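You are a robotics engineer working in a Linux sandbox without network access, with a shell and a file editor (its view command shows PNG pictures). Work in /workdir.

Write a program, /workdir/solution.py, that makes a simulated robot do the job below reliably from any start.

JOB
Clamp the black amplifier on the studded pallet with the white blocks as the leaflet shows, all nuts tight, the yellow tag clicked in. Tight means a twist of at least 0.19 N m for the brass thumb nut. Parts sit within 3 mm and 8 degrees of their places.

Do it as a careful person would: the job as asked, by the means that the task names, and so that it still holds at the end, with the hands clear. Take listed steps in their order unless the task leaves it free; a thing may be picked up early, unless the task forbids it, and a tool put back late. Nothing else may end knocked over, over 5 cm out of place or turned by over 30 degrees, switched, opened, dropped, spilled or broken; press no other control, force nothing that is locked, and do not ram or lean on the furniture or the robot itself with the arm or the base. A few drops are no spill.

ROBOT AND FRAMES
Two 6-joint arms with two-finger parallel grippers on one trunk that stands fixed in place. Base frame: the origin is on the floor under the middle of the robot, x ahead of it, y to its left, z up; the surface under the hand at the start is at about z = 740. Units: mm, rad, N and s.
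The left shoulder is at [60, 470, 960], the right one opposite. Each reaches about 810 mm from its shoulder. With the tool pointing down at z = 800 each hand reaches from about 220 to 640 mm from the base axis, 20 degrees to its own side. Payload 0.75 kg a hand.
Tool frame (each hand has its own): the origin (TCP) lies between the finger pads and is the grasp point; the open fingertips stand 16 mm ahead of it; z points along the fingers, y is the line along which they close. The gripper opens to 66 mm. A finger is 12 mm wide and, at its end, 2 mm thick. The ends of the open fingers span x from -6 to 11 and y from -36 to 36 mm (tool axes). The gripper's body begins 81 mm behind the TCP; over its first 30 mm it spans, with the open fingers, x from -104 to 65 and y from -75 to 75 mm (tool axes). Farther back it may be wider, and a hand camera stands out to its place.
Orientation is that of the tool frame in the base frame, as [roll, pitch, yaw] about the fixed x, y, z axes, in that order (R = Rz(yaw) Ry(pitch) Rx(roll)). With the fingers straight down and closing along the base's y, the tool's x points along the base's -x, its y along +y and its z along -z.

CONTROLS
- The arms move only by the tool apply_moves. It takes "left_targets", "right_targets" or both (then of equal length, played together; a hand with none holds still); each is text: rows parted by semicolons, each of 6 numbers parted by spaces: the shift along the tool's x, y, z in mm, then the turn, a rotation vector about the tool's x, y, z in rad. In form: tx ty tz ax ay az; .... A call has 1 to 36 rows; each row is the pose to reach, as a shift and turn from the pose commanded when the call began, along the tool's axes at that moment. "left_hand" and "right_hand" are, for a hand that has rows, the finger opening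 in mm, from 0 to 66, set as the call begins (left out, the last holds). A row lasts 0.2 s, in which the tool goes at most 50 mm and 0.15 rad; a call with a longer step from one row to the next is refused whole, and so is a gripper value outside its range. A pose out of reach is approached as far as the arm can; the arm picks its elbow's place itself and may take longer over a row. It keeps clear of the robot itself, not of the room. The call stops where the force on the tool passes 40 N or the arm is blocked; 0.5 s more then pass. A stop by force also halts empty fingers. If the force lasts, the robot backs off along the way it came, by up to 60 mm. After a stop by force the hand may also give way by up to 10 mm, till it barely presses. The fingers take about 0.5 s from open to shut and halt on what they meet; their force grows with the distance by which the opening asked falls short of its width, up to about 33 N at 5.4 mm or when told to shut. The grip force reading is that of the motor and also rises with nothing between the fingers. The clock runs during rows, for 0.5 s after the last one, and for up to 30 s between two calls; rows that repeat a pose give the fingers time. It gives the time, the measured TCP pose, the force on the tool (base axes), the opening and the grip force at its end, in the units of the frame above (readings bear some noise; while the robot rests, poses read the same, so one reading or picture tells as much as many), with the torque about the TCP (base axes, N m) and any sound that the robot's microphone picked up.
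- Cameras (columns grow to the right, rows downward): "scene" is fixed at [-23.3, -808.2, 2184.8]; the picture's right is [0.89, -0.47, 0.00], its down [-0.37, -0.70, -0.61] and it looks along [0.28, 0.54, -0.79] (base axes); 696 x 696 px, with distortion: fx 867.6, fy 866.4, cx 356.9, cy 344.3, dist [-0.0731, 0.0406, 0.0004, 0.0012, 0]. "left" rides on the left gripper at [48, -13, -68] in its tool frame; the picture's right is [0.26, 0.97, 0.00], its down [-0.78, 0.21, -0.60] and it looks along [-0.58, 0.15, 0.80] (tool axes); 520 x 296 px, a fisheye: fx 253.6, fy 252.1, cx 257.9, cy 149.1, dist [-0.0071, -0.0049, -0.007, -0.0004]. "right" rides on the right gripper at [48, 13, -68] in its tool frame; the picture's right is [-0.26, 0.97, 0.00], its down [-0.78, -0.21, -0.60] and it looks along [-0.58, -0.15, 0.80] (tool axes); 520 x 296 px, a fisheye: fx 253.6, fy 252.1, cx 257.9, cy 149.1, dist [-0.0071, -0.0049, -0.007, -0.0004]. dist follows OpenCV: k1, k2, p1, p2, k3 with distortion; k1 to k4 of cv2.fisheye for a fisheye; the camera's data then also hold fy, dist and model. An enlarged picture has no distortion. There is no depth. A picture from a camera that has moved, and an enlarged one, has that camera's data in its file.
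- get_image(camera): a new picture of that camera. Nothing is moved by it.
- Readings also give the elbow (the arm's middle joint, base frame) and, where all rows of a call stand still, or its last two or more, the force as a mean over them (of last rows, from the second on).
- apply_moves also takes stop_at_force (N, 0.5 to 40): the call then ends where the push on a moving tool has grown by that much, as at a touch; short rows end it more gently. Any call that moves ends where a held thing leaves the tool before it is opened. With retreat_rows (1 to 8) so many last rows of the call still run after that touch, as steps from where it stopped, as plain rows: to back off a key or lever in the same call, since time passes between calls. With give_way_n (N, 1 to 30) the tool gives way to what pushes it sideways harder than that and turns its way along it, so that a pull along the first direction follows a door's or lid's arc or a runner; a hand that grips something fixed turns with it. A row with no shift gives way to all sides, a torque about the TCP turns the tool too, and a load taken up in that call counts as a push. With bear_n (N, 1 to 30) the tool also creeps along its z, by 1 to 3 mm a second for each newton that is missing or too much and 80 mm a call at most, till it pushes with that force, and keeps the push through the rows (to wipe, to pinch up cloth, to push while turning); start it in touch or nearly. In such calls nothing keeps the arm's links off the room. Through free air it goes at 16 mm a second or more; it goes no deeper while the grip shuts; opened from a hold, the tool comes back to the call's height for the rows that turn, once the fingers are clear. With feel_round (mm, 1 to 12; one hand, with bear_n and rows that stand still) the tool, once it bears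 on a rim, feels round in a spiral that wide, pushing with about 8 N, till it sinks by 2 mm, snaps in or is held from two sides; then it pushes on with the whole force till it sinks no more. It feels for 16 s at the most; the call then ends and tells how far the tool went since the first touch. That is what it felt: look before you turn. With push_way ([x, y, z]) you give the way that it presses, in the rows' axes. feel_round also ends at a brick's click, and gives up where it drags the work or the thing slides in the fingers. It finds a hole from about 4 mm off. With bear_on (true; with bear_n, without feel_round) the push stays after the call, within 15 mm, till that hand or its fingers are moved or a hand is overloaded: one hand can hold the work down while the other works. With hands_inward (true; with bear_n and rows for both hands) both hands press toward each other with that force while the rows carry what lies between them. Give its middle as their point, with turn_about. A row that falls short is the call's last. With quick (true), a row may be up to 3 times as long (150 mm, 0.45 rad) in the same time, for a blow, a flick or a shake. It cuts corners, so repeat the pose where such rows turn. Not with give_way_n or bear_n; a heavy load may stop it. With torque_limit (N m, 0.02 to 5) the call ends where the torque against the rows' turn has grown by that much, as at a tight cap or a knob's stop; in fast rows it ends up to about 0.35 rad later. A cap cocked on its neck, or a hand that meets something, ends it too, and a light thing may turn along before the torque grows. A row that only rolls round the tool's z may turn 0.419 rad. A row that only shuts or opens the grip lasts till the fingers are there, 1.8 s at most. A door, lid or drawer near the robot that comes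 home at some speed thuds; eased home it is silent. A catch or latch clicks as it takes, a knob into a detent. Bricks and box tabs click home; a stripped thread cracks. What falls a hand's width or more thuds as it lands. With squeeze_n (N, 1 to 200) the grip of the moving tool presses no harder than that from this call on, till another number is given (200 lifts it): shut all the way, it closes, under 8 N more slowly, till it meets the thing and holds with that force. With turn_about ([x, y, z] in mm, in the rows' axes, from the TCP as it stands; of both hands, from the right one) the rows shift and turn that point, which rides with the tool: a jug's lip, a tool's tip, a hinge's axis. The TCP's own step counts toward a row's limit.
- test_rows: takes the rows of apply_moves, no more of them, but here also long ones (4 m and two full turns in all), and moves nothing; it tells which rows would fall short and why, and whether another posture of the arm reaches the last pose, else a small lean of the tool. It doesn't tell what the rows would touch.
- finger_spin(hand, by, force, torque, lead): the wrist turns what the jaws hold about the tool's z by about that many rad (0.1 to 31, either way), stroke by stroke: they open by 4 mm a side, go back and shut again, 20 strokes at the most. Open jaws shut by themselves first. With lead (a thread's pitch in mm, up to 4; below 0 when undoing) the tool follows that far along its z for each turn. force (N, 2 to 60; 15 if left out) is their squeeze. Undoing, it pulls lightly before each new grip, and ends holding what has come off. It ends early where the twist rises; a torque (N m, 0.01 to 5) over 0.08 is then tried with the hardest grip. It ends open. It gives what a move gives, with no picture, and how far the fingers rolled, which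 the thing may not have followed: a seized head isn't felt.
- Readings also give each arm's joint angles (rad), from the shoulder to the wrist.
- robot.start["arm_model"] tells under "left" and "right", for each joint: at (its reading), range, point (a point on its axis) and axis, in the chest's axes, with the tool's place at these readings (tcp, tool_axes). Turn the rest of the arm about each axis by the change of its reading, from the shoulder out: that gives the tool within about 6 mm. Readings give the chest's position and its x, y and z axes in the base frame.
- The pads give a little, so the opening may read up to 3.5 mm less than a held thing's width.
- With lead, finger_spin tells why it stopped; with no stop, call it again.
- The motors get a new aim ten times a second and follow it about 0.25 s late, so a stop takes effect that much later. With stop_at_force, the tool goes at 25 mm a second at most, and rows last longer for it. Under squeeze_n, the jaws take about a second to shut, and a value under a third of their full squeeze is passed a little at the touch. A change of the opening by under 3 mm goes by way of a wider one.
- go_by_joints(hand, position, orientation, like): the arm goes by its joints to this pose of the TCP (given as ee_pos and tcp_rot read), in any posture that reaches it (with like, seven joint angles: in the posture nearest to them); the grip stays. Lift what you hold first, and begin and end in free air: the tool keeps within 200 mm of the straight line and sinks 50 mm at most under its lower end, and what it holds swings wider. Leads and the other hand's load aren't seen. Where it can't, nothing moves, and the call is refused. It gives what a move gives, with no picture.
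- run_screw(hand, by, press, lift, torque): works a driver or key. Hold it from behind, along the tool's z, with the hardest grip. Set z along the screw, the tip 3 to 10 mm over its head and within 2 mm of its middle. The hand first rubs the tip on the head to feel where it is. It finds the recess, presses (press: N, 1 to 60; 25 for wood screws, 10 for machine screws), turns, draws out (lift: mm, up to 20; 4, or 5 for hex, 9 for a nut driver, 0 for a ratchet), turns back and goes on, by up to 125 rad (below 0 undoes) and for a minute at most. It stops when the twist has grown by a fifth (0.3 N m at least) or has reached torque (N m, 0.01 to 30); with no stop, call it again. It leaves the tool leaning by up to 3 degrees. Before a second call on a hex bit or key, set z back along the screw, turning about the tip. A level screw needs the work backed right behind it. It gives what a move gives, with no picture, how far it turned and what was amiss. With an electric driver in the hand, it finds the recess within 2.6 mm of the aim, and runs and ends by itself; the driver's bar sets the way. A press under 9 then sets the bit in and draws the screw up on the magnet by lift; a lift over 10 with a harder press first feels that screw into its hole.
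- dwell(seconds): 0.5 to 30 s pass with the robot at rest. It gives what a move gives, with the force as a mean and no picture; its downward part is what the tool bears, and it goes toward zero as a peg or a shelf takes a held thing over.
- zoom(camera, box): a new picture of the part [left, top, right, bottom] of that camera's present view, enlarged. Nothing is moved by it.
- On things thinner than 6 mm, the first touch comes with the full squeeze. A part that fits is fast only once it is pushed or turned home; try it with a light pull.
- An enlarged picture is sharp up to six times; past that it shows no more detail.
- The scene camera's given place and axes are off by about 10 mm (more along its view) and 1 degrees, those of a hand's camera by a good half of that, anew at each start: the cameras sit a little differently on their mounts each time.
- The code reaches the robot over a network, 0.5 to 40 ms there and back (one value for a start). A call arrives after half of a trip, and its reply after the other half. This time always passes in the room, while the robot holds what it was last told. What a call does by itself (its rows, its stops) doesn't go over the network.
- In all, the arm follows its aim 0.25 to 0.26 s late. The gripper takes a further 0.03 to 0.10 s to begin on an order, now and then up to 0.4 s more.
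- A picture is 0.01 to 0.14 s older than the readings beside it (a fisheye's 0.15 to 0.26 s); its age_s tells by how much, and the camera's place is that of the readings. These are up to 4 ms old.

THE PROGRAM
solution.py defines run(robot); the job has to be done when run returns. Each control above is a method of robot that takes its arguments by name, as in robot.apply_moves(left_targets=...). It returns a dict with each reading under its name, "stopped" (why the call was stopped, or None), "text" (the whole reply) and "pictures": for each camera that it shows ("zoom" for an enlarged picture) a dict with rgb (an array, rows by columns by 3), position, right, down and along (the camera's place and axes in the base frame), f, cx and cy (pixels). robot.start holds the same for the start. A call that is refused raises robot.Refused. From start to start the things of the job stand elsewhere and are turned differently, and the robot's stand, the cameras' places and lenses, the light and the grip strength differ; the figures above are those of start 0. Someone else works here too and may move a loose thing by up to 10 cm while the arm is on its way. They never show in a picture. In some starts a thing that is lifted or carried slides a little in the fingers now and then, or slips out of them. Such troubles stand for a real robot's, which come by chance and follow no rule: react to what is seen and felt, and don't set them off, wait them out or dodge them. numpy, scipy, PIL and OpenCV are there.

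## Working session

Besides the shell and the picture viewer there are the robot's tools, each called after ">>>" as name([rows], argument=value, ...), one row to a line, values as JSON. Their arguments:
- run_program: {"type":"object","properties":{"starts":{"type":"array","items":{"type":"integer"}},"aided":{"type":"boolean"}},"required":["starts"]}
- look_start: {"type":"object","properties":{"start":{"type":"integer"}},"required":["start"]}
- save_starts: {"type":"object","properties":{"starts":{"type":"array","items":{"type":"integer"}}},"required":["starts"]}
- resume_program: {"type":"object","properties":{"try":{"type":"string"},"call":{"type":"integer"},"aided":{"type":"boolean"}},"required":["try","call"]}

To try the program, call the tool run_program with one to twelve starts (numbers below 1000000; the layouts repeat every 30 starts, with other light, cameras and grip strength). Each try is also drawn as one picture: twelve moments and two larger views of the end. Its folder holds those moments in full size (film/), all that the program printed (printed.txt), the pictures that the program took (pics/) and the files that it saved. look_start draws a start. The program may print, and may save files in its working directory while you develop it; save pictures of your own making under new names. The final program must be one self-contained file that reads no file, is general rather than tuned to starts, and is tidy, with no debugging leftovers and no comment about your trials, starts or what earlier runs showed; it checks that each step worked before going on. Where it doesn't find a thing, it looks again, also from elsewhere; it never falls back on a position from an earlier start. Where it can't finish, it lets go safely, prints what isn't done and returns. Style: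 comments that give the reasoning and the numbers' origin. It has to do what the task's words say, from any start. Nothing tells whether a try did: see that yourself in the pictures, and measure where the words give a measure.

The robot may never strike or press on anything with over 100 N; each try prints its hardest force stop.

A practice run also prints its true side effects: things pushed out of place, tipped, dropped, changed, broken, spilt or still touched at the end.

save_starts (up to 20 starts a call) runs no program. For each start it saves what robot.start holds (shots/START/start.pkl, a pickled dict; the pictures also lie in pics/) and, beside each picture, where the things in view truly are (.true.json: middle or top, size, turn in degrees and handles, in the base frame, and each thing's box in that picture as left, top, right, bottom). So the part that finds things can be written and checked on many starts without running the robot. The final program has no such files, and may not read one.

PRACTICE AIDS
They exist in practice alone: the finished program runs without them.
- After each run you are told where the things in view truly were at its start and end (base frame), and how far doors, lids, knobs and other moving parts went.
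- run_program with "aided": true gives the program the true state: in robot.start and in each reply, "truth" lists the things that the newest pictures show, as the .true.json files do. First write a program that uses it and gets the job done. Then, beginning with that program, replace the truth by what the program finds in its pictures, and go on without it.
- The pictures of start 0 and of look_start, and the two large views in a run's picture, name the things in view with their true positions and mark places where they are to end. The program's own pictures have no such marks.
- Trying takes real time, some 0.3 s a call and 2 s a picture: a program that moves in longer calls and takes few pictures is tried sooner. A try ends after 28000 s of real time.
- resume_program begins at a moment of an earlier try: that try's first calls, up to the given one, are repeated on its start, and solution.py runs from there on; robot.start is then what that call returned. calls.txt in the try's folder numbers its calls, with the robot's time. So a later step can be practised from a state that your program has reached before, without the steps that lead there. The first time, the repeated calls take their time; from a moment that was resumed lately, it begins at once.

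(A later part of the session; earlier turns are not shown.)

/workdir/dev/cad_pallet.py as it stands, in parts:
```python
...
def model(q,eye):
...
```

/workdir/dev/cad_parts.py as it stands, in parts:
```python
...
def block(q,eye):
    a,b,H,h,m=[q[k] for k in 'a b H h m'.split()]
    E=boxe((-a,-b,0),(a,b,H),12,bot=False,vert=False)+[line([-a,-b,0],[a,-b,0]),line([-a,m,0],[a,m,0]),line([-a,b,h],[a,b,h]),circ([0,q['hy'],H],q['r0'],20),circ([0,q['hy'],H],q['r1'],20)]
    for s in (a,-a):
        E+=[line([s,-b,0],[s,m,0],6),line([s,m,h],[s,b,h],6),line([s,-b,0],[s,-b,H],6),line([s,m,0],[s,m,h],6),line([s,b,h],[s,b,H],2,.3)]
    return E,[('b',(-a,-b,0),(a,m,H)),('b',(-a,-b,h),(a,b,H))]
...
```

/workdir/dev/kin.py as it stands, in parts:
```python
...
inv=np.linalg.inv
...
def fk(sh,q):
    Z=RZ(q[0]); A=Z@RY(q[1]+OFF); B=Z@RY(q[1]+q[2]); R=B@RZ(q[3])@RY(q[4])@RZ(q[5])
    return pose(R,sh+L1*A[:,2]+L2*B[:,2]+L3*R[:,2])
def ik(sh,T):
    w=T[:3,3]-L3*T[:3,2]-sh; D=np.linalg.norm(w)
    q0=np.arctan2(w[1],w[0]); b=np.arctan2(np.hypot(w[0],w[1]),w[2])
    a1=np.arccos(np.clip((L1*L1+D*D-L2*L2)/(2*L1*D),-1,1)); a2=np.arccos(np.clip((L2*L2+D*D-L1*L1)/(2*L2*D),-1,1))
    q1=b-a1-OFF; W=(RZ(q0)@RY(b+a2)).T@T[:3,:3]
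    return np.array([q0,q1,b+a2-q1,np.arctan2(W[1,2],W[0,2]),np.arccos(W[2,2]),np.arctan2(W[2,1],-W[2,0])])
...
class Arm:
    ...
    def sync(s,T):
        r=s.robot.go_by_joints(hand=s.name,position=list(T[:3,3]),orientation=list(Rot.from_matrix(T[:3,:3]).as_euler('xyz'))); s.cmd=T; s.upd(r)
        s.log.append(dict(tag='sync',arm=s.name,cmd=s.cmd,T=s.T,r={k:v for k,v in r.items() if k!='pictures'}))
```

>>> run_program(starts=[2], aided=true)

```text
start 2: the program ran to its end; ended at 506 s after 342 calls; force stops 0; side effects: none; picture: runs/009_start2/film.png
truly, at the start (base frame, mm): studded pallet middle [397.0, -7.0, 762.0], turned -90.0 degrees; blue rest middle [292.0, 278.0, 749.0], turned 146.0 degrees; blue rest middle [317.0, 181.0, 749.0], turned 101.0 degrees; black amplifier middle [466.0, 308.0, 754.0], turned 42.0 degrees; white clamp block middle [453.0, -276.0, 749.0], turned 169.0 degrees; white clamp block middle [346.0, -223.0, 749.0], turned 97.0 degrees; white clamp block middle [583.0, -273.0, 749.0], turned -134.0 degrees; white clamp block middle [292.0, -251.0, 749.0], turned -12.0 degrees; brass thumb nut middle [403.0, -338.0, 754.0], turned 143.0 degrees; brass thumb nut middle [525.0, -195.0, 754.0], turned -129.0 degrees; brass thumb nut middle [661.0, -261.0, 754.0], turned -133.0 degrees; brass thumb nut middle [464.0, -204.0, 754.0], turned 133.0 degrees; yellow code tag middle [578.0, 117.0, 748.0], turned 179.0 degrees
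truly, at the end (base frame, mm): studded pallet middle [397.0, -7.0, 762.0], turned -90.0 degrees; blue rest middle [292.0, 278.0, 749.0], turned 146.0 degrees; blue rest middle [317.0, 181.0, 749.0], turned 101.0 degrees; black amplifier middle [466.0, 308.0, 754.0], turned 42.0 degrees; white clamp block middle [453.0, -276.0, 749.0], turned 169.0 degrees; white clamp block middle [346.0, -223.0, 749.0], turned 97.0 degrees; white clamp block middle [583.0, -273.0, 749.0], turned -134.0 degrees; white clamp block middle [292.0, -251.0, 749.0], turned -12.0 degrees; brass thumb nut middle [403.0, -338.0, 754.0], turned 143.0 degrees; brass thumb nut middle [525.0, -195.0, 754.0], turned -129.0 degrees; brass thumb nut middle [661.0, -261.0, 754.0], turned -133.0 degrees; brass thumb nut middle [464.0, -204.0, 754.0], turned 133.0 degrees; yellow code tag middle [578.0, 117.0, 748.0], turned 179.0 degrees; box of nitrile gloves middle [621.0, -570.0, 1064.0], turned -90.0 degrees
```

```bash
cd /workdir; cat > dev/showlog.py <<'E'
import sys,glob; sys.path.insert(0,'/workdir/dev')
from kin import *
np.set_printoptions(suppress=True,linewidth=200)
d=sorted(glob.glob('/workdir/runs/*'))[-1]; log,pics,pal=pickle.load(open(d+'/log.pkl','rb'))
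E={}
for l in log:
    if 'target' in l: E.setdefault(l['tag'],[]).append((l['T']-l['target'])[:3,3])
for k,v in E.items(): v=np.array(v); print(k,'rms',np.sqrt((v**2).mean(0)).round(2),'median xy',np.median(np.hypot(v[:,0],v[:,1])).round(2))
print([l['r']['stopped'] for l in log if l['r']['stopped']])
E
python3 dev/showlog.py
```

```text
go rms [ 2.47  3.33 11.22] median xy 3.3
B0 rms [ 2.87  4.5  13.88] median xy 5.37
B1 rms [0.97 1.03 2.76] median xy 1.14
B2 rms [0.61 0.94 1.28] median xy 0.98
B3 rms [1.   0.86 1.36] median xy 1.11
A0 rms [1.16 1.67 3.5 ] median xy 1.95
A1 rms [0.74 0.77 1.03] median xy 0.9
A2 rms [0.68 1.02 0.95] median xy 0.86
A3 rms [0.72 0.95 1.03] median xy 0.76
[]
```

```bash
cd /workdir; cat > src/00_geometry.py <<'E'
import itertools

import cv2
import numpy as np
from numpy.linalg import inv, norm
from scipy.spatial.transform import Rotation

# ---------------------------------------------------------------------------
# Rigid motions. Poses are 4 x 4 matrices; lengths are in mm, angles in rad.
# ---------------------------------------------------------------------------

DEG = np.pi / 180


def pose(position=(0, 0, 0), rotation=np.eye(3)):
    T = np.eye(4)
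    T[:3, :3], T[:3, 3] = rotation, position
    return T


def rot_x(a):
    c, s = np.cos(a), np.sin(a)
    return np.array([[1, 0, 0], [0, c, -s], [0, s, c]])


def rot_y(a):
    c, s = np.cos(a), np.sin(a)
    return np.array([[c, 0, s], [0, 1, 0], [-s, 0, c]])


def rot_z(a):
    c, s = np.cos(a), np.sin(a)
    return np.array([[c, -s, 0], [s, c, 0], [0, 0, 1]])


def flat(x, y, z, yaw=0.0):
    """The pose of something that stands level."""
    return pose((x, y, z), rot_z(yaw))


def yaw_of(T):
    return np.arctan2(T[1, 0], T[0, 0])


def tilt_of(T):
    return np.arccos(np.clip(T[2, 2], -1, 1))


def wrap(a):
    return (a + np.pi) % (2 * np.pi) - np.pi


def motion(step):
    """The pose made of a shift and a rotation vector (six numbers)."""
    return pose(step[:3], cv2.Rodrigues(np.array(step[3:], float))[0])


def step_of(T):
    """The inverse of motion()."""
    return np.r_[T[:3, 3], Rotation.from_matrix(T[:3, :3]).as_rotvec()]


def apply(T, points):
    return np.asarray(points, float) @ T[:3, :3].T + T[:3, 3]


def shifted(T, shift):
    """T moved along the axes of the frame that it is given in."""
    return pose(T[:3, 3] + shift, T[:3, :3])


def lifted(T, height):
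    return shifted(T, (0, 0, height))


def adjoint(T):
    """Carries a small step from the frame T to the frame that T is given in."""
    R, p = T[:3, :3], T[:3, 3]
    return np.block([[R, np.cross(p, R.T).T], [np.zeros((3, 3)), R]])


def spread(mm, degrees):
    """Covariance of a step from its standard deviations (one or three each)."""
    return np.diag(np.r_[np.ones(3) * mm, np.ones(3) * DEG * degrees] ** 2)


def carried(T, covariance):
    A = adjoint(T)
    return A @ covariance @ A.T


E
cat > src/10_shapes.py <<'E'
# ---------------------------------------------------------------------------
# Shapes: solids for sight lines and clearance, and edges for pose fitting.
# ---------------------------------------------------------------------------

LIGHT, YELLOW = 0, 1        # the two picture channels in which edges are sought
UP = np.array([0.0, 0.0, 1.0])


class Shape:
    """A union of boxes and upright cylinders, with marks on their top faces.

    outline is (channel, sign): how the thing differs from what lies behind it.
    """

    def __init__(self, boxes=(), cylinders=(), outline=(LIGHT, 1), pitch=2.0):
        self.boxes = np.array(boxes, float).reshape(-1, 2, 3)           # low, high corner
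        self.cylinders = np.array(cylinders, float).reshape(-1, 5)      # x, y, r, low z, high z
        self.outline, self.pitch = outline, pitch
        # A row: point, the normals of the two faces that meet there, mark sign.
        self.samples = np.zeros((0, 10))
        self.sides = []

    def _add(self, points, first, second, mark=0):
        rows = np.zeros((len(points), 10))
        rows[:, :3], rows[:, 3:6], rows[:, 6:9], rows[:, 9] = points, first, second, mark
        if not mark:
            # Where two solids join flush there is no edge to be seen.
            aside = 0.3 * (rows[:, 3:6] - rows[:, 6:9])
            rows = rows[(self.distance(points + aside) > 0.1) & (self.distance(points - aside) > 0.1)]
        self.samples = np.vstack([self.samples, rows])

    def line(self, a, b, first, second, mark=0):
        a, b = np.array(a, float), np.array(b, float)
        count = max(2, int(norm(b - a) / self.pitch))
        self._add(a + np.outer((np.arange(count) + 0.5) / count, b - a), first, second, mark)

    def circle(self, centre, radius, face=UP, mark=0, arc=(0, 2 * np.pi)):
        """mark is 1 where the inside is lighter, -1 where it is darker."""
        count = max(12, int(radius * (arc[1] - arc[0]) / min(self.pitch, 3)))
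        angle = arc[0] + (arc[1] - arc[0]) * (np.arange(count) + 0.5) / count
        outward = np.c_[np.cos(angle), np.sin(angle), 0 * angle]
        self._add(np.array(centre) + radius * outward, face, outward, mark)

    def rectangle(self, x0, x1, y0, y1, z, mark, sides=(0, 1, 2, 3)):
        corners = [(x0, y0, z), (x1, y0, z), (x1, y1, z), (x0, y1, z), (x0, y0, z)]
        outward = [(0, -1, 0), (1, 0, 0), (0, 1, 0), (-1, 0, 0)]
        for i in sides:
            self.line(corners[i], corners[i + 1], UP, outward[i], mark)

    def box_edges(self, box, top_only=False):
        axes = np.eye(3)
        for (i, j, k), (s, t) in itertools.product([(2, 0, 1), (2, 1, 0), (0, 1, 2)],
                                                   itertools.product((0, 1), repeat=2)):
            if top_only and (i != 2 or s == 0):
                continue
            a = np.zeros(3)
            a[i], a[j], a[k] = box[s][i], box[t][j], box[0][k] + 0.8     # corners are rounded
            b = a.copy()
            b[k] = box[1][k] - 0.8
            self.line(a, b, axes[i] * (2 * s - 1), axes[j] * (2 * t - 1))

    def distance(self, points):
        """Signed distance of the points from the nearest solid."""
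        points = np.asarray(points, float)
        best = np.full(points.shape[:-1], 1e6)
        for low, high in self.boxes:
            d = np.maximum(low - points, points - high)
            best = np.minimum(best, norm(np.maximum(d, 0), axis=-1) + np.minimum(d.max(-1), 0))
        for x, y, r, low, high in self.cylinders:
            a = np.hypot(points[..., 0] - x, points[..., 1] - y) - r
            b = np.maximum(low - points[..., 2], points[..., 2] - high)
            best = np.minimum(best, np.hypot(np.maximum(a, 0), np.maximum(b, 0))
                              + np.minimum(np.maximum(a, b), 0))
        return best

    def hides(self, points, eye, grow=-0.15):
        """Which of the points lie behind a solid (grown by so much) as seen from eye."""
        ray = eye - points
        ray[abs(ray) < 1e-9] = 1e-9
        hidden = np.zeros(len(points), bool)
        for low, high in self.boxes:
            a, b = (low - grow - points) / ray, (high + grow - points) / ray
            hidden |= np.maximum(np.minimum(a, b).max(1), 0) < np.minimum(np.maximum(a, b).min(1), 1)
        length2 = (ray[:, :2] ** 2).sum(1)
        for x, y, r, low, high in self.cylinders:
            off = points[:, :2] - (x, y)
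            middle = -(off * ray[:, :2]).sum(1) / length2
            half = np.sqrt(np.maximum(middle ** 2 - ((off ** 2).sum(1) - (r + grow) ** 2) / length2, 0))
            a, b = (low - grow - points[:, 2]) / ray[:, 2], (high + grow - points[:, 2]) / ray[:, 2]
            hidden |= (np.maximum(np.maximum(middle - half, np.minimum(a, b)), 0)
                       < np.minimum(np.minimum(middle + half, np.maximum(a, b)), 1))
        return hidden

    def edges(self, eye):
        """Visible edge points: point, tangent, way to the telling side, channel, sign."""
        point, first, second, mark = np.split(self.samples, [3, 6, 9], axis=1)
        mark = mark[:, 0]
        view = eye - point
        view /= norm(view, axis=1)[:, None]
        facing1, facing2 = (first * view).sum(1), (second * view).sum(1)
        front1, front2 = facing1 > 0, facing2 > 0
        crease = front1 & front2
        # Light falls from above, so a top face is the lighter one at a crease.
        keep = np.where(mark != 0, facing1 > 0.15,
                        np.where(crease, (first[:, 2] > 0.5) & (np.minimum(facing1, facing2) > 0.1),
                                 front1 | front2))
        inward = np.where(front1[:, None], -second, -first)
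        channel = np.where((mark != 0) | crease, LIGHT, self.outline[0])
        sign = np.where(mark != 0, mark, np.where(crease, 1, self.outline[1]))
        rows = [np.c_[point, np.cross(first, second), inward, channel, sign][keep]]
        for x, y, r, low, high, side_channel, side_sign in self.sides:
            towards = eye[:2] - (x, y)
            heights = np.linspace(low, high, max(3, int((high - low) / min(self.pitch, 2))))
            for s in (1, -1):
                a = np.arctan2(towards[1], towards[0]) + s * np.arccos(min(1, r / norm(towards)))
                row = [x + r * np.cos(a), y + r * np.sin(a), 0, 0, 0, 1, -np.cos(a), -np.sin(a), 0,
                       side_channel, side_sign]
                rows.append(np.tile(row, (len(heights), 1)))
                rows[-1][:, 2] = heights
        rows = np.vstack(rows)
        return rows[~self.hides(rows[:, :3], eye)]


# All sizes below were measured in enlarged pictures of the things. A part's frame
# lies in the middle of its underside; the pallet's lies in the middle of its top
# face, with x towards its tab.

PLATE = 12.0                                    # the pallet's top above the table
STUDS = [(x, y) for x in (42.0, -42.0) for y in (49.3, -49.3)]
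STUD_TOP, PIN_TOP, RING_TOP = 32.0, 8.0, 6.0
PINS = [(x, y) for x in (66.0, -66.0) for y in (16.0, -16.0)]
RING = (108.0, -78.0)
BLOCK_HOLE, BLOCK_TOP, NUT_TOP, TAG_TOP = -5.45, 17.6, 29.0, 16.0
REST_SEAT, AMP_TOP = 9.0, 26.8


def pallet_shape():
    shape = Shape([[(-140, -137, -PLATE), (140, 137, 0)], [(139, -13.8, -PLATE), (153.5, 18.1, 0)]],
                  [(x, y, 3, 0, STUD_TOP) for x, y in STUDS] + [(x, y, 3, 0, PIN_TOP) for x, y in PINS]
                  + [(*RING, 17, 0, RING_TOP)], pitch=5.0)
    for box in shape.boxes:
        shape.box_edges(box, top_only=True)
    shape.rectangle(-138, 150, 1.45, 2.95, 0, -1, sides=(0, 2))         # the scribed line
    for y in (117.5, -117.5):                                           # the hand slots
        shape.rectangle(-54, 50, y - 8.9, y + 8.9, 0, -1, sides=(0, 2))
        shape.rectangle(-59, 50, y - 4, y + 4, 0, -1, sides=(3,))
        shape.circle((50, y, 0), 8.9, mark=-1, arc=(-1.5, 1.5))
    first = len(shape.samples)
    shape.circle((*RING, RING_TOP), 17)
    shape.circle((*RING, 0.2), 17, face=-UP)
    shape.dark = slice(first, None)
    shape.sides = [(x, y, 3, 3, STUD_TOP - 2, LIGHT, -1) for x, y in STUDS]
    return shape


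def rest_shape():
    shape = Shape([[(-16, -36, 0), (16, 36, 8.8)], [(8, -36, 0), (16, 36, 18.8)],
                   [(-1.8, -36, 0), (16, -28, 18.8)], [(-1.8, 28, 0), (16, 36, 18.8)]],
                  outline=(YELLOW, -1))
    for box in shape.boxes:
        shape.box_edges(box)
    for y in (16, -16):
        shape.circle((-2, y, 8.8), 3.5, mark=-1)
    return shape


def amplifier_shape():
    shape = Shape([[(-75, -27, 0), (75, 27, AMP_TOP)], [(-63.9, -42.4, 0), (63.9, 42.4, 2.5)]],
                  outline=(LIGHT, -1), pitch=3.0)
    for box in shape.boxes:
        shape.box_edges(box)
    shape.rectangle(13.5, 69.7, -22.6, 22.6, AMP_TOP, 1)                # the label
    return shape


def block_shape():
    shape = Shape([[(-21, -13, 0), (21, 0.9, BLOCK_TOP)], [(-21, -13, 12.5), (21, 13, BLOCK_TOP)]],
                  outline=(LIGHT, 0), pitch=1.5)
    for box in shape.boxes:
        shape.box_edges(box)
    for radius in (3.3, 5.22):                                          # the bore and its sleeve
        shape.circle((0, BLOCK_HOLE, BLOCK_TOP), radius, mark=-1)
    return shape


def nut_shape():
    shape = Shape(cylinders=[(0, 0, 12.4, 19.9, 28.3), (0, 0, 11.6, 20, NUT_TOP), (0, 0, 6.3, 0, 20)],
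                  outline=(YELLOW, 1), pitch=1.5)
    shape.circle((0, 0, NUT_TOP), 11.6)
    shape.circle((0, 0, 19.9), 12.4, face=-UP)
    shape.circle((0, 0, 0), 6.3, face=-UP)
    shape.circle((0, 0, NUT_TOP), 3.3, mark=-1)
    shape.sides = [(0, 0, 12.4, 21, 27.5, YELLOW, 1), (0, 0, 6.3, 1, 19, YELLOW, 1)]
    return shape


def tag_shape():
    shape = Shape(cylinders=[(0, 0, 13, 0.7, 15.3), (0, 0, 12.3, 0, TAG_TOP)], outline=(YELLOW, 1), pitch=1.5)
    shape.circle((0, 0, 15.4), 12.9)
    shape.circle((0, 0, 0.7), 13, face=-UP)
    shape.circle((0, 0, TAG_TOP), 7.5, mark=-1)                         # the printed ring
    shape.circle((0, 0, TAG_TOP), 6.0, mark=1)
    shape.sides = [(0, 0, 13, 2, 14, YELLOW, 1)]
    return shape


E
python3 - <<'E'
s=open('/workdir/src/10_shapes.py').read()
# the ring is darker than the plate: give samples their own outline sign
s=s.replace("""    first = len(shape.samples)
    shape.circle((*RING, RING_TOP), 17)
    shape.circle((*RING, 0.2), 17, face=-UP)
    shape.dark = slice(first, None)
""","""    shape.circle((*RING, RING_TOP), 17, sign=-1)                        # the ring is grey
    shape.circle((*RING, 0.4), 17, face=-UP, sign=-1)
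""")
s=s.replace("meet there, mark sign.\n        self.samples = np.zeros((0, 10))","meet there, mark, outline sign.\n        self.samples = np.zeros((0, 11))")
s=s.replace("""    def _add(self, points, first, second, mark=0):
        rows = np.zeros((len(points), 10))
""","""    def _add(self, points, first, second, mark, sign=None):
        rows = np.full((len(points), 11), float(self.outline[1] if sign is None else sign))
""")
s=s.replace("mark=0, arc=(0, 2 * np.pi)):","mark=0, sign=None, arc=(0, 2 * np.pi)):").replace("face, outward, mark)","face, outward, mark, sign)")
s=s.replace("""        point, first, second, mark = np.split(self.samples, [3, 6, 9], axis=1)
        mark = mark[:, 0]
""","""        point, first, second, signs = np.split(self.samples, [3, 6, 9], axis=1)
        mark, sign = signs.T
""").replace("np.where(crease, 1, self.outline[1])","np.where(crease, 1, sign)")
open('/workdir/src/10_shapes.py','w').write(s)
E
cat > src/20_vision.py <<'E'
# ---------------------------------------------------------------------------
# Pictures, and fitting a shape's edges to them.
# ---------------------------------------------------------------------------

def sample(image, pixels):
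    """Bilinear values of an image at an n x m array of pixels."""
    return cv2.remap(image, pixels.astype(np.float32), None, cv2.INTER_LINEAR,
                     borderMode=cv2.BORDER_REPLICATE)


class Picture:
    """A picture with its lens model. Points are in the camera's frame."""

    def __init__(self, data):
        self.rgb = np.asarray(data["rgb"])
        self.size = np.array(self.rgb.shape[1::-1])
        self.focal = np.array([data["f"], data.get("fy", data["f"])])
        self.centre = np.array([data["cx"], data["cy"]])
        self.lens = data.get("model")
        self.dist = np.array(data.get("dist", ()), float)
        axes = np.array([data["right"], data["down"], data["along"]]).T
        self.pose = pose(data["position"], Rotation.from_matrix(axes).as_matrix())
        # Square roots of the colours: shadows then count less and noise is even.
        r, g, b = np.sqrt(self.rgb.astype(np.float32)).transpose(2, 0, 1)
        self.channels = cv2.GaussianBlur(np.dstack([(r + g + b) / 3, (r + g) / 2 - b]), (0, 0), 0.6)
        # Where the picture shows the room; a fisheye has black corners.
        self.open = np.ones(self.rgb.shape[:2], np.uint8)
        if self.lens == "fisheye":
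            rays = self.rays(np.dstack(np.meshgrid(*map(np.arange, self.size))))
            self.open[rays[..., 2] < np.cos(1.0)] = 0
        self._gradients = {}

    def _bend(self, angle):
        return angle * (1 + sum(k * angle ** (2 * i + 2) for i, k in enumerate(self.dist)))

    def _distort(self, xy):
        k1, k2, p1, p2, k3 = self.dist
        x, y = xy[..., 0], xy[..., 1]
        r2 = np.minimum(x * x + y * y, 1)
        scale = 1 + r2 * (k1 + r2 * (k2 + r2 * k3))
        return np.stack([x * scale + 2 * p1 * x * y + p2 * (r2 + 2 * x * x),
                         y * scale + 2 * p2 * x * y + p1 * (r2 + 2 * y * y)], -1)

    def project(self, points):
        if self.lens == "fisheye":
            radius = norm(points[..., :2], axis=-1) + 1e-9
            angle = np.arctan2(radius, points[..., 2])
            bent = self._bend(np.minimum(angle, 1.3)) + np.maximum(angle - 1.3, 0)
            xy = points[..., :2] * (bent / radius)[..., None]
        else:
            xy = points[..., :2] / np.maximum(points[..., 2:], 1e-3)
            if self.lens:
                xy = self._distort(xy)
        return xy * self.focal + self.centre

    def rays(self, pixels):
        seen = (np.asarray(pixels, float) - self.centre) / self.focal
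        if self.lens == "fisheye":
            radius = norm(seen, axis=-1) + 1e-9
            angle = radius.copy()
            for _ in range(4):
                angle += radius - self._bend(np.minimum(angle, 1.3))
            return np.concatenate([seen * (np.sin(angle) / radius)[..., None], np.cos(angle)[..., None]], -1)
        xy = seen.copy()
        for _ in range(4 if self.lens else 0):
            xy += seen - self._distort(xy)
        rays = np.concatenate([xy, np.ones_like(xy[..., :1])], -1)
        return rays / norm(rays, axis=-1)[..., None]

    def shows(self, pixels, margin=3):
        inside = ((pixels > margin) & (pixels < self.size - 1 - margin)).all(-1)
        index = np.clip(np.rint(pixels), 0, self.size - 1).astype(int)
        return inside & (self.open[index[..., 1], index[..., 0]] > 0)

    def gradients(self, blur):
        """Both channels' slopes along x and y, scaled to the height of a step."""
        if blur not in self._gradients:
            image = cv2.GaussianBlur(self.channels, (0, 0), blur)
            dy, dx = np.gradient(image, axis=(0, 1))
            self._gradients[blur] = np.dstack([dx, dy]) * np.float32(2.5 * np.hypot(blur, 0.9))
        return self._gradients[blur]


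class Fit:
    """A shape's pose in the camera's frame, its covariance, and how well it matches."""

    def __init__(self, T, covariance, matched, visible):
        self.T, self.covariance, self.matched, self.visible = T, covariance, matched, visible
        self.share = matched / max(visible, 1)


def edge_pixels(picture, shape, T, screens):
    """The shape's visible edge points: pixel, normal, slope by a step of T, channel, sign.

    screens are (shape, pose in the camera's frame) of things that may hide it.
    """
    rows = shape.edges(inv(T)[:3, 3])
    points = apply(T, rows[:, :3])
    pixel = picture.project(points)
    keep = picture.shows(pixel) & (points[:, 2] > 10)
    for other, place in screens:
        back = inv(place)
        keep[keep] = ~other.hides(apply(back, points[keep]), back[:3, 3], grow=1.5)
    rows, points, pixel = rows[keep], points[keep], pixel[keep]
    by_shift = np.stack([picture.project(points + 0.01 * T[:3, i]) - pixel for i in range(3)], -1) / 0.01
    slope = np.concatenate([by_shift, np.cross(rows[:, None, :3], by_shift)], -1)
    tangent = np.einsum("nij,nj->ni", by_shift, rows[:, 3:6])
    normal = tangent[:, ::-1] * (1, -1) / (norm(tangent, axis=1)[:, None] + 1e-9)
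    normal *= np.sign(np.einsum("ni,nij,nj->n", normal, by_shift, rows[:, 6:9]))[:, None]
    return pixel, normal, slope, rows[:, 9].astype(int), rows[:, 10]


def signed(values, channel, sign):
    """From both channels' slopes (n x m x 2) the one that tells; sign 0 takes any."""
    own = np.where(channel[:, None] == LIGHT, values[..., 0], values[..., 1]) * sign[:, None]
    return np.where(sign[:, None] == 0, np.hypot(values[..., 0], 1.5 * values[..., 1]), own)


def search(picture, shape, T, covariance, screens=()):
    """Roughly the pose, within the covariance, at which most edges lie on edges.

    Random steps are scored on a blurred picture; the best of them give the
    spread and the blur of the next round.
    """
    random = np.random.default_rng(0)
    for _ in range(7):
        pixel, normal, slope, channel, sign = edge_pixels(picture, shape, T, screens)
        if len(pixel) < 12:
            break
        use = slice(None, None, 1 + len(pixel) // 160)
        pixel, normal, slope, channel, sign = pixel[use], normal[use], slope[use], channel[use], sign[use]
        reach = np.sqrt(np.einsum("ni,nij,jk,nlk,nl->n", normal, slope, covariance, slope, normal,
                                  optimize=True).mean())
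        if reach < 1.2:
            break
        steps = random.multivariate_normal(np.zeros(6), covariance, 900, method="eigh")
        steps[0] = 0
        found = sample(picture.gradients(1 if reach < 4 else 2 if reach < 8 else 4),
                       pixel[:, None] + (slope @ steps.T).transpose(0, 2, 1))
        across = found[..., :2] * normal[:, None, :1] + found[..., 2:] * normal[:, None, 1:]
        strength = np.maximum(signed(across, channel, sign), 0)
        best = steps[np.argsort(-(strength / (strength + 1.5)).sum(0))[:20]]
        middle = best[:4].mean(0)
        covariance = 0.7 * (best - middle).T @ (best - middle) / len(best) + 0.05 * covariance
        T = T @ motion(middle)
    return T


def refine(picture, shape, T, expected, covariance, screens=(), radii=(6, 4, 3, 2)):
    """Least squares on the distances to the nearest fitting edges, with a prior."""
    prior = inv(covariance)
    information, matched, visible = prior, 0, 0
    for radius in radii:
        pixel, normal, slope, channel, sign = edge_pixels(picture, shape, T, screens)
        visible = len(pixel)
        if visible < 12:
            return Fit(T, covariance, 0, visible)
        offsets = np.arange(-radius - 1, radius + 1.1, 0.5)
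        profile = sample(picture.channels, pixel[:, None] + offsets[:, None] * normal[:, None])
        rise = signed(profile[:, 2:] - profile[:, :-2], channel, sign)
        before, here, after = rise[:, :-2], rise[:, 1:-1], rise[:, 2:]
        peak = (here >= before) & (here > after) & (here > 0.12)         # the grain stays below this
        place = offsets[2:-2] + 0.25 * (before - after) / np.minimum(before - 2 * here + after, -1e-6)
        # A weak ripple beside a strong edge comes from the camera's sharpening.
        merit = np.where(peak & (here > 0.25 * here.max(1, keepdims=True)), here / (np.abs(here) + 0.4), 0)
        along = np.einsum("ni,nij->nj", normal, slope)
        off_prior, step, rows = step_of(inv(expected) @ T), np.zeros(6), np.arange(visible)
        for scale in (0.5 * radius, 0.35 * radius, 0.25 * radius):
            miss = place - (along @ step)[:, None]
            weight = merit / (1 + (miss / scale) ** 2) ** 2
            best = weight.argmax(1)
            # Neighbouring points err together, so each is trusted to 1 px only.
            weight = weight[rows, best]
            information = prior + (along.T * weight) @ along
            step = np.linalg.solve(information, along.T @ (weight * place[rows, best]) - prior @ off_prior)
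        matched = int(((abs(miss[rows, best]) < 1.0) & (weight > 0)).sum())
        T = T @ motion(step)
    return Fit(T, inv(information), matched, visible)


def locate(picture, shape, expected, covariance, screens=()):
    """Fit the shape near where it is expected; the covariance is in its own frame."""
    fit = refine(picture, shape, search(picture, shape, expected, covariance, screens),
                 expected, covariance, screens)
    other = refine(picture, shape, expected, expected, covariance, screens)
    return fit if fit.share > other.share else other


E
cat > dev/lib.py <<'E'
import os,glob,pickle,json,sys,time
os.environ['OMP_NUM_THREADS']='1'; os.environ['OPENBLAS_NUM_THREADS']='1'
for _f in sorted(glob.glob('/workdir/src/*.py')): exec(compile(open(_f).read(),_f,'exec'))
np.set_printoptions(suppress=True,linewidth=200,precision=2)
def draw(pic,items,scale=2):
    im=cv2.resize(pic.rgb[:,:,::-1],None,fx=scale,fy=scale,interpolation=cv2.INTER_CUBIC)
    for it in items:
        shape,T=it[:2]; scr=it[2] if len(it)>2 else ()
        px,n,_,ch,sg=edge_pixels(pic,shape,T,scr)
        for p,c,s in zip(px,ch,sg): cv2.circle(im,tuple(np.int32(((p+.5)*scale-.5)*16)),16,[(0,0,255),(255,0,255)][c] if s else (0,200,0),-1,cv2.LINE_AA,4)
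    return im
def grid(ims,n,f='/workdir/dev/a.png'):
    h=max(i.shape[0] for i in ims); w=max(i.shape[1] for i in ims)
    ims=[np.pad(i,((0,h-i.shape[0]),(0,w-i.shape[1]),(0,0))) for i in ims]
    while len(ims)%n: ims.append(np.zeros_like(ims[0]))
    cv2.imwrite(f,np.vstack([np.hstack(ims[i:i+n]) for i in range(0,len(ims),n)]))
def last(k=-1): return sorted(glob.glob('/workdir/runs/*'))[k]
E
cat > dev/t1.py <<'E'
from lib import *
log,pics,pal=pickle.load(open('../runs/009_start2/log.pkl','rb'))
S=pallet_shape(); W=flat(*pal['centre'][:2],752,pal['yaw']*DEG)@pose((-7,0,0))
out=[];ims=[]
t=time.time()
for i,p in enumerate(pics):
    pic=Picture(p['pic'])
    dark=cv2.dilate(cv2.morphologyEx((pic.rgb.max(2)<62).astype(np.uint8),cv2.MORPH_OPEN,np.ones((7,7))),np.ones((7,7)))
    pic.open[dark>0]=0
    T0=inv(pic.pose)@W
    cov=carried(inv(W)@p['T'],spread(6,3.5))
    f=locate(pic,S,T0,cov)
    C=W@inv(f.T); tool=C@inv(pic.pose)@p['T']; e=step_of(inv(p['T'])@tool)
    out.append(dict(p,C=C,share=f.share,cov=f.covariance,read=pic.pose))
    if p['tag'] in('pose','zoom') or i%4==0: print(i,p['arm'][0],p['tag'],f.matched,f.visible,(tool-p['T'])[:3,3].round(1),(p['T'][:3,:3]@e[3:]/DEG).round(1),(e[3:]/DEG).round(1))
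    if i in (0,4,16,20): ims.append(draw(pic,[(S,f.T)],1.5))
print(time.time()-t)
pickle.dump(out,open('t1.pkl','wb')); grid(ims,2)
E
cd dev; python3 t1.py
```

```text
0 r pose 378 378 [-1.1  2.8  4. ] [-0.6 -0.7  1.5] [ 0.9  0.1 -1.5]
1 r zoom 303 306 [-0.9  2.6  4. ] [-0.6 -0.6  1.4] [ 0.9  0.2 -1.4]
2 r pose 318 323 [-2.5  1.4  4.1] [-0.9 -0.6  1.4] [ 0.5  0.9 -1.4]
3 r pose 311 316 [-3.  -0.6  4.3] [-1.1 -0.6  1.4] [-0.3  1.2 -1.4]
4 r pose 224 225 [-1.7 -2.5  4.5] [-1.2 -0.7  1.4] [-1.2  0.8 -1.4]
5 r pose 229 233 [ 0.5 -3.2  4.6] [-1.3 -1.   1.4] [-1.7  0.1 -1.4]
6 r pose 312 320 [-3.  -0.6  4.3] [-1.1 -0.6  1.4] [-0.3  1.2 -1.4]
7 r pose 353 354 [-1.   3.2  4. ] [-0.6 -0.7  1.4] [ 0.9  0.1 -1.4]
8 r zoom 287 293 [-0.9  2.9  3.8] [-0.6 -0.6  1.4] [ 0.9  0.1 -1.4]
9 r pose 299 302 [1.3 3.4 4.1] [-0.6 -0.9  1.4] [ 0.8 -0.7 -1.4]
10 r pose 293 295 [3.6 1.9 4.5] [-0.6 -1.3  1.5] [-0.  -1.5 -1.5]
11 r pose 224 230 [3.6 0.4 4.4] [-1.1 -1.3  1.5] [-0.8 -1.5 -1.5]
12 r pose 211 214 [ 2.6 -2.5  4.4] [-1.2 -1.2  1.4] [-1.5 -0.8 -1.4]
13 r pose 258 260 [3.7 2.3 5.1] [-0.6 -1.1  1.4] [-0.  -1.3 -1.4]
14 r pose 266 268 [-1.1  2.9  4.2] [-0.7 -0.7  1.2] [ 1.   0.1 -1.2]
15 r pose 261 264 [-2.6  3.1  4.2] [-0.7 -0.8  1.6] [ 0.5  0.1 -1.8]
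16 r pose 189 189 [-5.1  3.1  4.3] [-0.6 -0.8  1.8] [-0.2  0.  -2. ]
17 r pose 291 291 [-4.4  0.6  3.4] [-0.7 -0.6  1.8] [-0.1  0.7 -1.9]
18 r pose 316 316 [-0.5  5.8  6.1] [-0.2 -1.2  1.7] [-0.1 -1.1 -1.8]
19 r pose 411 417 [0.3 3.4 3.2] [-0.6 -0.6  1.1] [ 1.1  0.1 -0.8]
20 r pose 388 424 [-0.1  3.   3.3] [-0.5 -0.8  1.4] [ 1.  -0.1 -1.4]
24 r back3 356 358 [-1.1  3.3  4.2] [-0.7 -0.6  1.4] [ 0.9  0.2 -1.4]
28 r back5 355 358 [-0.9  3.1  3.9] [-0.6 -0.7  1.4] [ 0.9  0.1 -1.4]
32 r back2 355 356 [-1.2  3.   4.1] [-0.6 -0.7  1.4] [ 0.9  0.1 -1.4]
36 r fingerf 330 330 [-0.9  3.1  4. ] [-0.6 -0.7  1.5] [ 0.9  0.1 -1.4]
40 r fingerf 242 245 [-1.   3.   3.9] [-0.6 -0.7  1.4] [ 1.   0.1 -1.4]
43 l pose 359 361 [ 4.7 -0.2 -3.8] [ 0.8 -1.2 -1. ] [-1.5 -0.   1. ]
44 l zoom 306 318 [ 4.3 -0.3 -3.8] [ 0.9 -1.2 -1.1] [-1.5  0.   1.1]
45 l pose 321 324 [ 2.5  2.5 -3.8] [ 0.9 -0.9 -1.1] [-1.1 -0.6  1.1]
46 l pose 249 249 [-0.5  2.9 -4. ] [ 0.8 -0.6 -1.1] [-0.5 -0.9  1.1]
47 l pose 189 193 [-3.3  1.1 -4.2] [ 0.6 -0.4 -1.1] [ 0.1 -0.7  1.1]
48 l pose 183 183 [-4.2 -1.6 -4.1] [ 0.1 -0.4 -1. ] [ 0.4 -0.   1. ]
49 l pose 244 247 [-0.3  2.8 -4.2] [ 0.8 -0.5 -1.1] [-0.5 -0.9  1.1]
50 l pose 318 325 [ 4.7 -0.3 -4. ] [ 0.9 -1.3 -1. ] [-1.5 -0.   1.1]
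51 l zoom 255 266 [ 4.3 -0.1 -3.9] [ 0.9 -1.2 -1.1] [-1.5  0.   1.1]
52 l pose 323 337 [ 4.4 -2.8 -3.9] [ 0.5 -1.5 -1. ] [-1.5  0.6  1. ]
53 l pose 278 298 [ 2.4 -5.4 -3.9] [ 0.1 -1.5 -1.1] [-0.9  1.1  1.1]
54 l pose 205 213 [-0.6 -5.5 -4.1] [-0.1 -1.2 -1.1] [-0.2  1.2  1.1]
55 l pose 231 232 [-3.4 -4.2 -4. ] [-0.2 -0.9 -1.1] [0.4 0.8 1.1]
56 l pose 325 358 [ 2.4 -5.4 -4.4] [ 0.1 -1.5 -1.1] [-1.   1.1  1.1]
57 l pose 297 301 [ 4.6 -0.1 -4. ] [ 0.9 -1.3 -1. ] [-1.6 -0.   1. ]
58 l pose 288 292 [ 4.1 -0.8 -3.1] [ 0.9 -1.4 -0.9] [-1.4 -0.1  1.3]
59 l pose 188 188 [ 3.4 -1.3 -2.5] [ 1.  -1.5 -0.8] [-1.  -0.1  1.6]
60 l pose 317 317 [ 2.7  0.8 -2.7] [ 1.1 -0.9 -1.1] [-0.8 -0.5  1.5]
61 l pose 283 292 [ 3.9 -3.1 -3.5] [ 0.7 -1.6 -0.6] [-1.3  0.7  1.2]
62 l pose 356 388 [ 3.8  0.6 -5.4] [ 0.7 -1.4 -1.2] [-1.8 -0.2  0.6]
63 l pose 318 397 [ 3.9 -1.  -5.6] [ 0.8 -1.6 -0.9] [-1.8 -0.3  0.9]
64 l back0 335 341 [ 4.6 -0.1 -3.8] [ 0.9 -1.2 -1. ] [-1.5  0.   1. ]
68 l back4 339 344 [ 4.5 -0.2 -3.8] [ 0.9 -1.2 -1. ] [-1.5  0.   1. ]
72 l back1 325 333 [ 4.5  0.1 -3.8] [ 0.9 -1.2 -1.1] [-1.5  0.   1. ]
76 l finger 268 281 [ 4.2 -0.1 -3.8] [ 0.9 -1.2 -1.1] [-1.5  0.   1. ]
80 l finger 218 225 [ 4.2 -0.  -3.7] [ 0.9 -1.2 -1.1] [-1.5  0.   1. ]
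84 l finger 144 157 [ 4.5  0.1 -3.5] [ 0.9 -1.2 -1. ] [-1.5  0.   1. ]
14.927769184112549
```

View /workdir/dev/a.png

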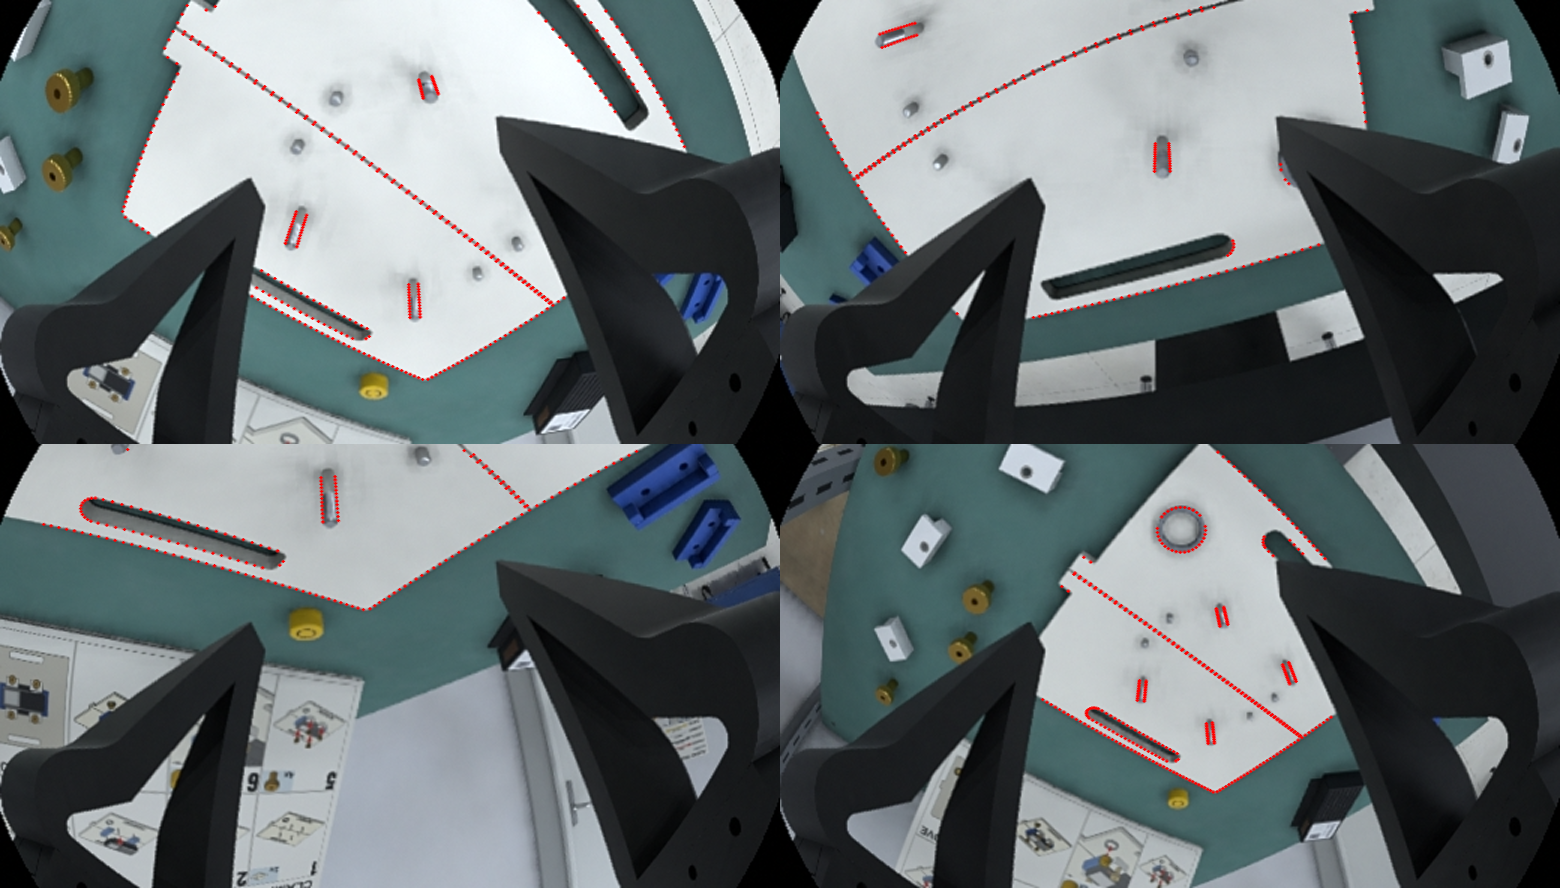

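```bash
cd /workdir/dev; cat > t2.py <<'E'
from lib import *
from kin import fk,ik
from scipy.optimize import least_squares
O=pickle.load(open('t1.pkl','rb'))
for arm,y in (('right',-470),('left',470)):
    sh=np.array([60,y,960.]); D=[o for o in O if o['arm']==arm and o['tag'] in('pose',) or o['arm']==arm and o['tag'].startswith('back')]
    M=[inv(o['T'])@o['read'] for o in D]; print(np.mean([step_of(m) for m in M],0).round(4).tolist(),np.std([step_of(m) for m in M],0).round(4).tolist())
    M0=motion(np.mean([step_of(m) for m in M],0))
    def res(x,mode):
        r=[]
        for o in D:
            q=ik(sh,o['T']); dq=x[:6]*DEG
            if mode>=1:
                rw=np.hypot(*(o['T'][:2,3]-sh[:2]))/500; re=rw-305*np.sin(q[1]+.196)/500
                dq=dq+np.array([0,x[12]*rw,x[13]*re,0,x[14]*np.hypot(*o['T'][:2,2]),0])*DEG
            T=fk(sh,q+dq)
            if mode>=2: T=pose(x[15:18])@T
            if mode>=3: T=pose(sh)@motion(np.r_[0,0,0,x[18:20]*DEG,0])@pose(-sh)@T
            e=step_of(inv(T@motion(x[6:12]*[1,1,1,DEG,DEG,DEG])@M0)@o['C']); e[3:]/=DEG; r.append(e*[1,1,1,3,3,3])
        return np.r_[np.concatenate(r),x*.03]
    for mode in range(4):
        s=least_squares(res,np.zeros(20),args=(mode,),loss='soft_l1',f_scale=.5); R=s.fun[:-20].reshape(-1,6)
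        print(arm,mode,s.x,'rms',np.sqrt((R**2).mean(0)),'med',np.median(abs(R),0))
E
python3 t2.py
```

```text
[46.9882, 12.9773, -66.9668, -0.4488, -0.5825, 1.7584] [0.6311, 0.5731, 0.2441, 0.0008, 0.0009, 0.0007]
right 0 [ 0.52  0.39 -0.68 -1.39  0.47 -0.21 -1.16  2.53 -4.39 -0.39 -0.1  -0.21  0.    0.    0.    0.    0.    0.    0.    0.  ] rms [0.2  0.38 0.31 0.21 0.24 0.19] med [0.15 0.19 0.11 0.13 0.14 0.07]
right 1 [ 0.52  1.02 -1.21 -1.39  0.54 -0.21 -1.12  2.54 -3.93 -0.4  -0.1  -0.21 -0.63  0.88 -0.25  0.    0.    0.    0.    0.  ] rms [0.22 0.32 0.21 0.26 0.24 0.18] med [0.15 0.2  0.11 0.13 0.14 0.07]
right 2 [ 0.63  0.09 -0.3  -1.39  0.56 -0.15 -1.12  2.54 -4.9  -0.39 -0.1  -0.16 -0.2   0.08 -0.22  1.76  0.66 -2.98  0.    0.  ] rms [0.26 0.27 0.23 0.22 0.22 0.16] med [0.15 0.19 0.12 0.13 0.12 0.07]
right 3 [ 0.4  -0.3  -0.3  -1.77  0.58 -0.2  -1.12  2.53 -4.89 -0.39 -0.1  -0.21 -0.2   0.04 -0.21 -0.43  2.2  -3.06 -0.11  0.53] rms [0.25 0.24 0.23 0.22 0.2  0.16] med [0.15 0.17 0.12 0.11 0.11 0.07]
[47.8768, -12.1741, -68.3068, -0.5443, -0.418, 1.2638] [0.5065, 0.4699, 0.1894, 0.0007, 0.0007, 0.0006]
left 0 [-0.38  0.15  0.1   1.08 -0.45  0.16 -1.65  3.92  2.16 -0.54  0.18  0.16  0.    0.    0.    0.    0.    0.    0.    0.  ] rms [0.46 0.53 0.29 0.25 0.23 0.17] med [0.11 0.2  0.06 0.14 0.11 0.1 ]
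left 1 [-0.38  0.98 -0.8   1.08 -0.3   0.16 -1.6   3.92  3.11 -0.54  0.19  0.15 -0.84  1.45 -0.3   0.    0.    0.    0.    0.  ] rms [0.45 0.44 0.19 0.32 0.23 0.18] med [0.1  0.2  0.06 0.16 0.12 0.09]
left 2 [ 0.09  0.01  0.52  1.09 -0.66  0.38 -1.59  3.93  2.88 -0.52  0.18  0.38 -0.44  0.72 -0.23 -2.25 -4.5  -0.79  0.    0.  ] rms [0.32 0.37 0.15 0.28 0.18 0.15] med [0.15 0.17 0.06 0.15 0.13 0.1 ]
left 3 [-0.22  0.03  0.46  0.58 -0.67  0.31 -1.59  3.89  2.98 -0.51  0.18  0.31 -0.47  0.76 -0.22  0.54 -2.39 -0.47  0.32 -0.36] rms [0.28 0.36 0.16 0.29 0.17 0.14] med [0.15 0.16 0.06 0.14 0.11 0.09]
```

```bash
cd /workdir/dev; cat > t3.py <<'E'
from lib import *
O=pickle.load(open('t1.pkl','rb'))
for arm in ('right','left'):
    D=[o for o in O if o['arm']==arm]
    A=np.vstack([np.c_[o['T'][:3,:3],np.eye(3)] for o in D]); b=np.concatenate([(o['read']-o['T'])[:3,3] for o in D])
    x=np.linalg.lstsq(A,b,rcond=None)[0]; print(x,(A@x-b).std())
    print(np.array([(inv(o['T'])@o['read'])[:3,3] for o in D])[:14].T)
for s in range(0,8):
    d=pickle.load(open(f'../shots/{s}/start.pkl','rb'))
    print([step_of(inv(pose(d[h+'_ee_pos'],Rotation.from_euler('xyz',d[h+'_tcp_rot']).as_matrix()))@Picture(d['pictures'][h]).pose)*[1,1,1,57.3,57.3,57.3] for h in('left','right')],d['pictures']['left']['f'],d['pictures']['left']['cx'])
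E
python3 t3.py
```

```text
[ 47.53  12.6  -67.63   0.06   1.1   -0.62] 0.16015996974499364
[[ 46.58  46.58  46.33  46.82  47.66  48.23  46.53  46.75  46.75  47.15  48.03  48.34  48.71  47.99]
 [ 13.17  13.17  12.76  11.67  11.85  11.71  11.66  13.24  13.24  13.66  13.53  13.12  12.17  13.69]
 [-67.11 -67.11 -67.22 -67.04 -66.71 -66.79 -66.91 -67.29 -67.29 -67.15 -66.86 -67.07 -67.08 -66.65]]
[ 47.53 -12.58 -67.75   0.16   0.85   0.49] 0.1563069015643188
[[ 48.31  48.31  47.41  47.    46.72  46.58  47.1   48.2   48.2   48.36  48.49  47.58  47.3   48.34]
 [-12.02 -12.02 -11.73 -11.86 -12.42 -13.01 -11.78 -12.01 -12.01 -12.49 -13.18 -13.32 -13.23 -12.91]
 [-68.08 -68.08 -68.1  -68.19 -68.42 -68.28 -68.41 -68.37 -68.37 -68.22 -68.14 -68.63 -68.32 -68.51]]
[array([ 47.51, -13.6 , -68.36, -31.36, -23.95,  72.51]), array([ 47.53,  11.62, -67.19, -25.84, -33.33, 100.92])] 253.6 257.9
[array([ 48.14, -12.67, -68.37, -31.21, -24.06,  72.51]), array([ 48.18,  12.18, -66.89, -25.76, -33.41, 100.76])] 253.6 257.9
[array([ 47.41, -11.67, -68.16, -31.15, -23.97,  72.39]), array([ 47.3 ,  13.74, -66.98, -25.67, -33.36, 100.77])] 253.6 257.9
[array([ 47.11, -12.16, -68.3 , -31.11, -23.8 ,  72.37]), array([ 46.97,  13.15, -67.09, -25.65, -33.31, 100.73])] 253.6 257.9
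[array([ 47.  , -12.24, -68.39, -31.17, -23.9 ,  72.43]), array([ 46.73,  13.19, -67.12, -25.74, -33.37, 100.73])] 253.6 257.9
[array([ 47.41, -13.29, -68.07, -31.08, -23.94,  72.34]), array([ 46.86,  12.02, -67.08, -25.59, -33.37, 100.66])] 253.6 257.9
[array([ 47.11, -12.21, -68.05, -31.18, -23.93,  72.41]), array([ 46.53,  13.17, -67.29, -25.62, -33.33, 100.75])] 253.6 257.9
[array([ 47.38, -13.56, -68.29, -31.21, -24.02,  72.37]), array([ 47.27,  11.75, -67.19, -25.77, -33.37, 100.87])] 253.6 257.9
```

```bash
cd /workdir/dev; cat > t4.py <<'E'
from lib import *
O=pickle.load(open('t1.pkl','rb'))
for h in ('left','right'):
    S=[]
    for s in range(30):
        d=pickle.load(open(f'../shots/{s}/start.pkl','rb'))
        S.append(step_of(inv(pose(d[h+'_ee_pos'],Rotation.from_euler('xyz',d[h+'_tcp_rot']).as_matrix()))@Picture(d['pictures'][h]).pose))
    M=motion(np.mean(S,0)); print(M.round(4).tolist(), Rotation.from_matrix(M[:3,:3]).as_euler('ZXZ',degrees=True))
ims=[]
for o in O:
    if o['tag']=='finger' and round(o['w']) in (66,65,25,24,26):
        print(o['w'],o['pic']['f'],o['pic']['cx'],o['pic']['cy'])
        im=np.uint8(np.clip(255*(o['pic']['rgb'][:,:,::-1]/120.)**.8,0,255)); 
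        for k in range(0,520,50):
            cv2.line(im,(k,0),(k,8),(0,0,255)); cv2.putText(im,str(k),(k,20),0,.35,(0,0,255)); cv2.line(im,(0,k),(8,k),(0,0,255)); cv2.putText(im,str(k),(10,k),0,.35,(0,0,255))
        ims.append(im)
grid(ims,4)
E
python3 t4.py
```

```text
[[0.2561, -0.7757, -0.5768, 47.5529], [0.9666, 0.2054, 0.153, -12.6237], [-0.0002, -0.5968, 0.8024, -68.2289], [0.0, 0.0, 0.0, 1.0]] [-104.85   36.64 -179.98]
[[-0.2558, -0.7757, -0.577, 47.5443], [0.9667, -0.2054, -0.1524, 12.5885], [-0.0003, -0.5968, 0.8024, -67.0129], [0.0, 0.0, 0.0, 1.0]] [ -75.2    36.64 -179.98]
66.0 353.4 231.2 257.6
24.9 353.4 231.2 257.6
66.3 353.4 231.2 257.6
25.0 353.4 231.2 257.6
```

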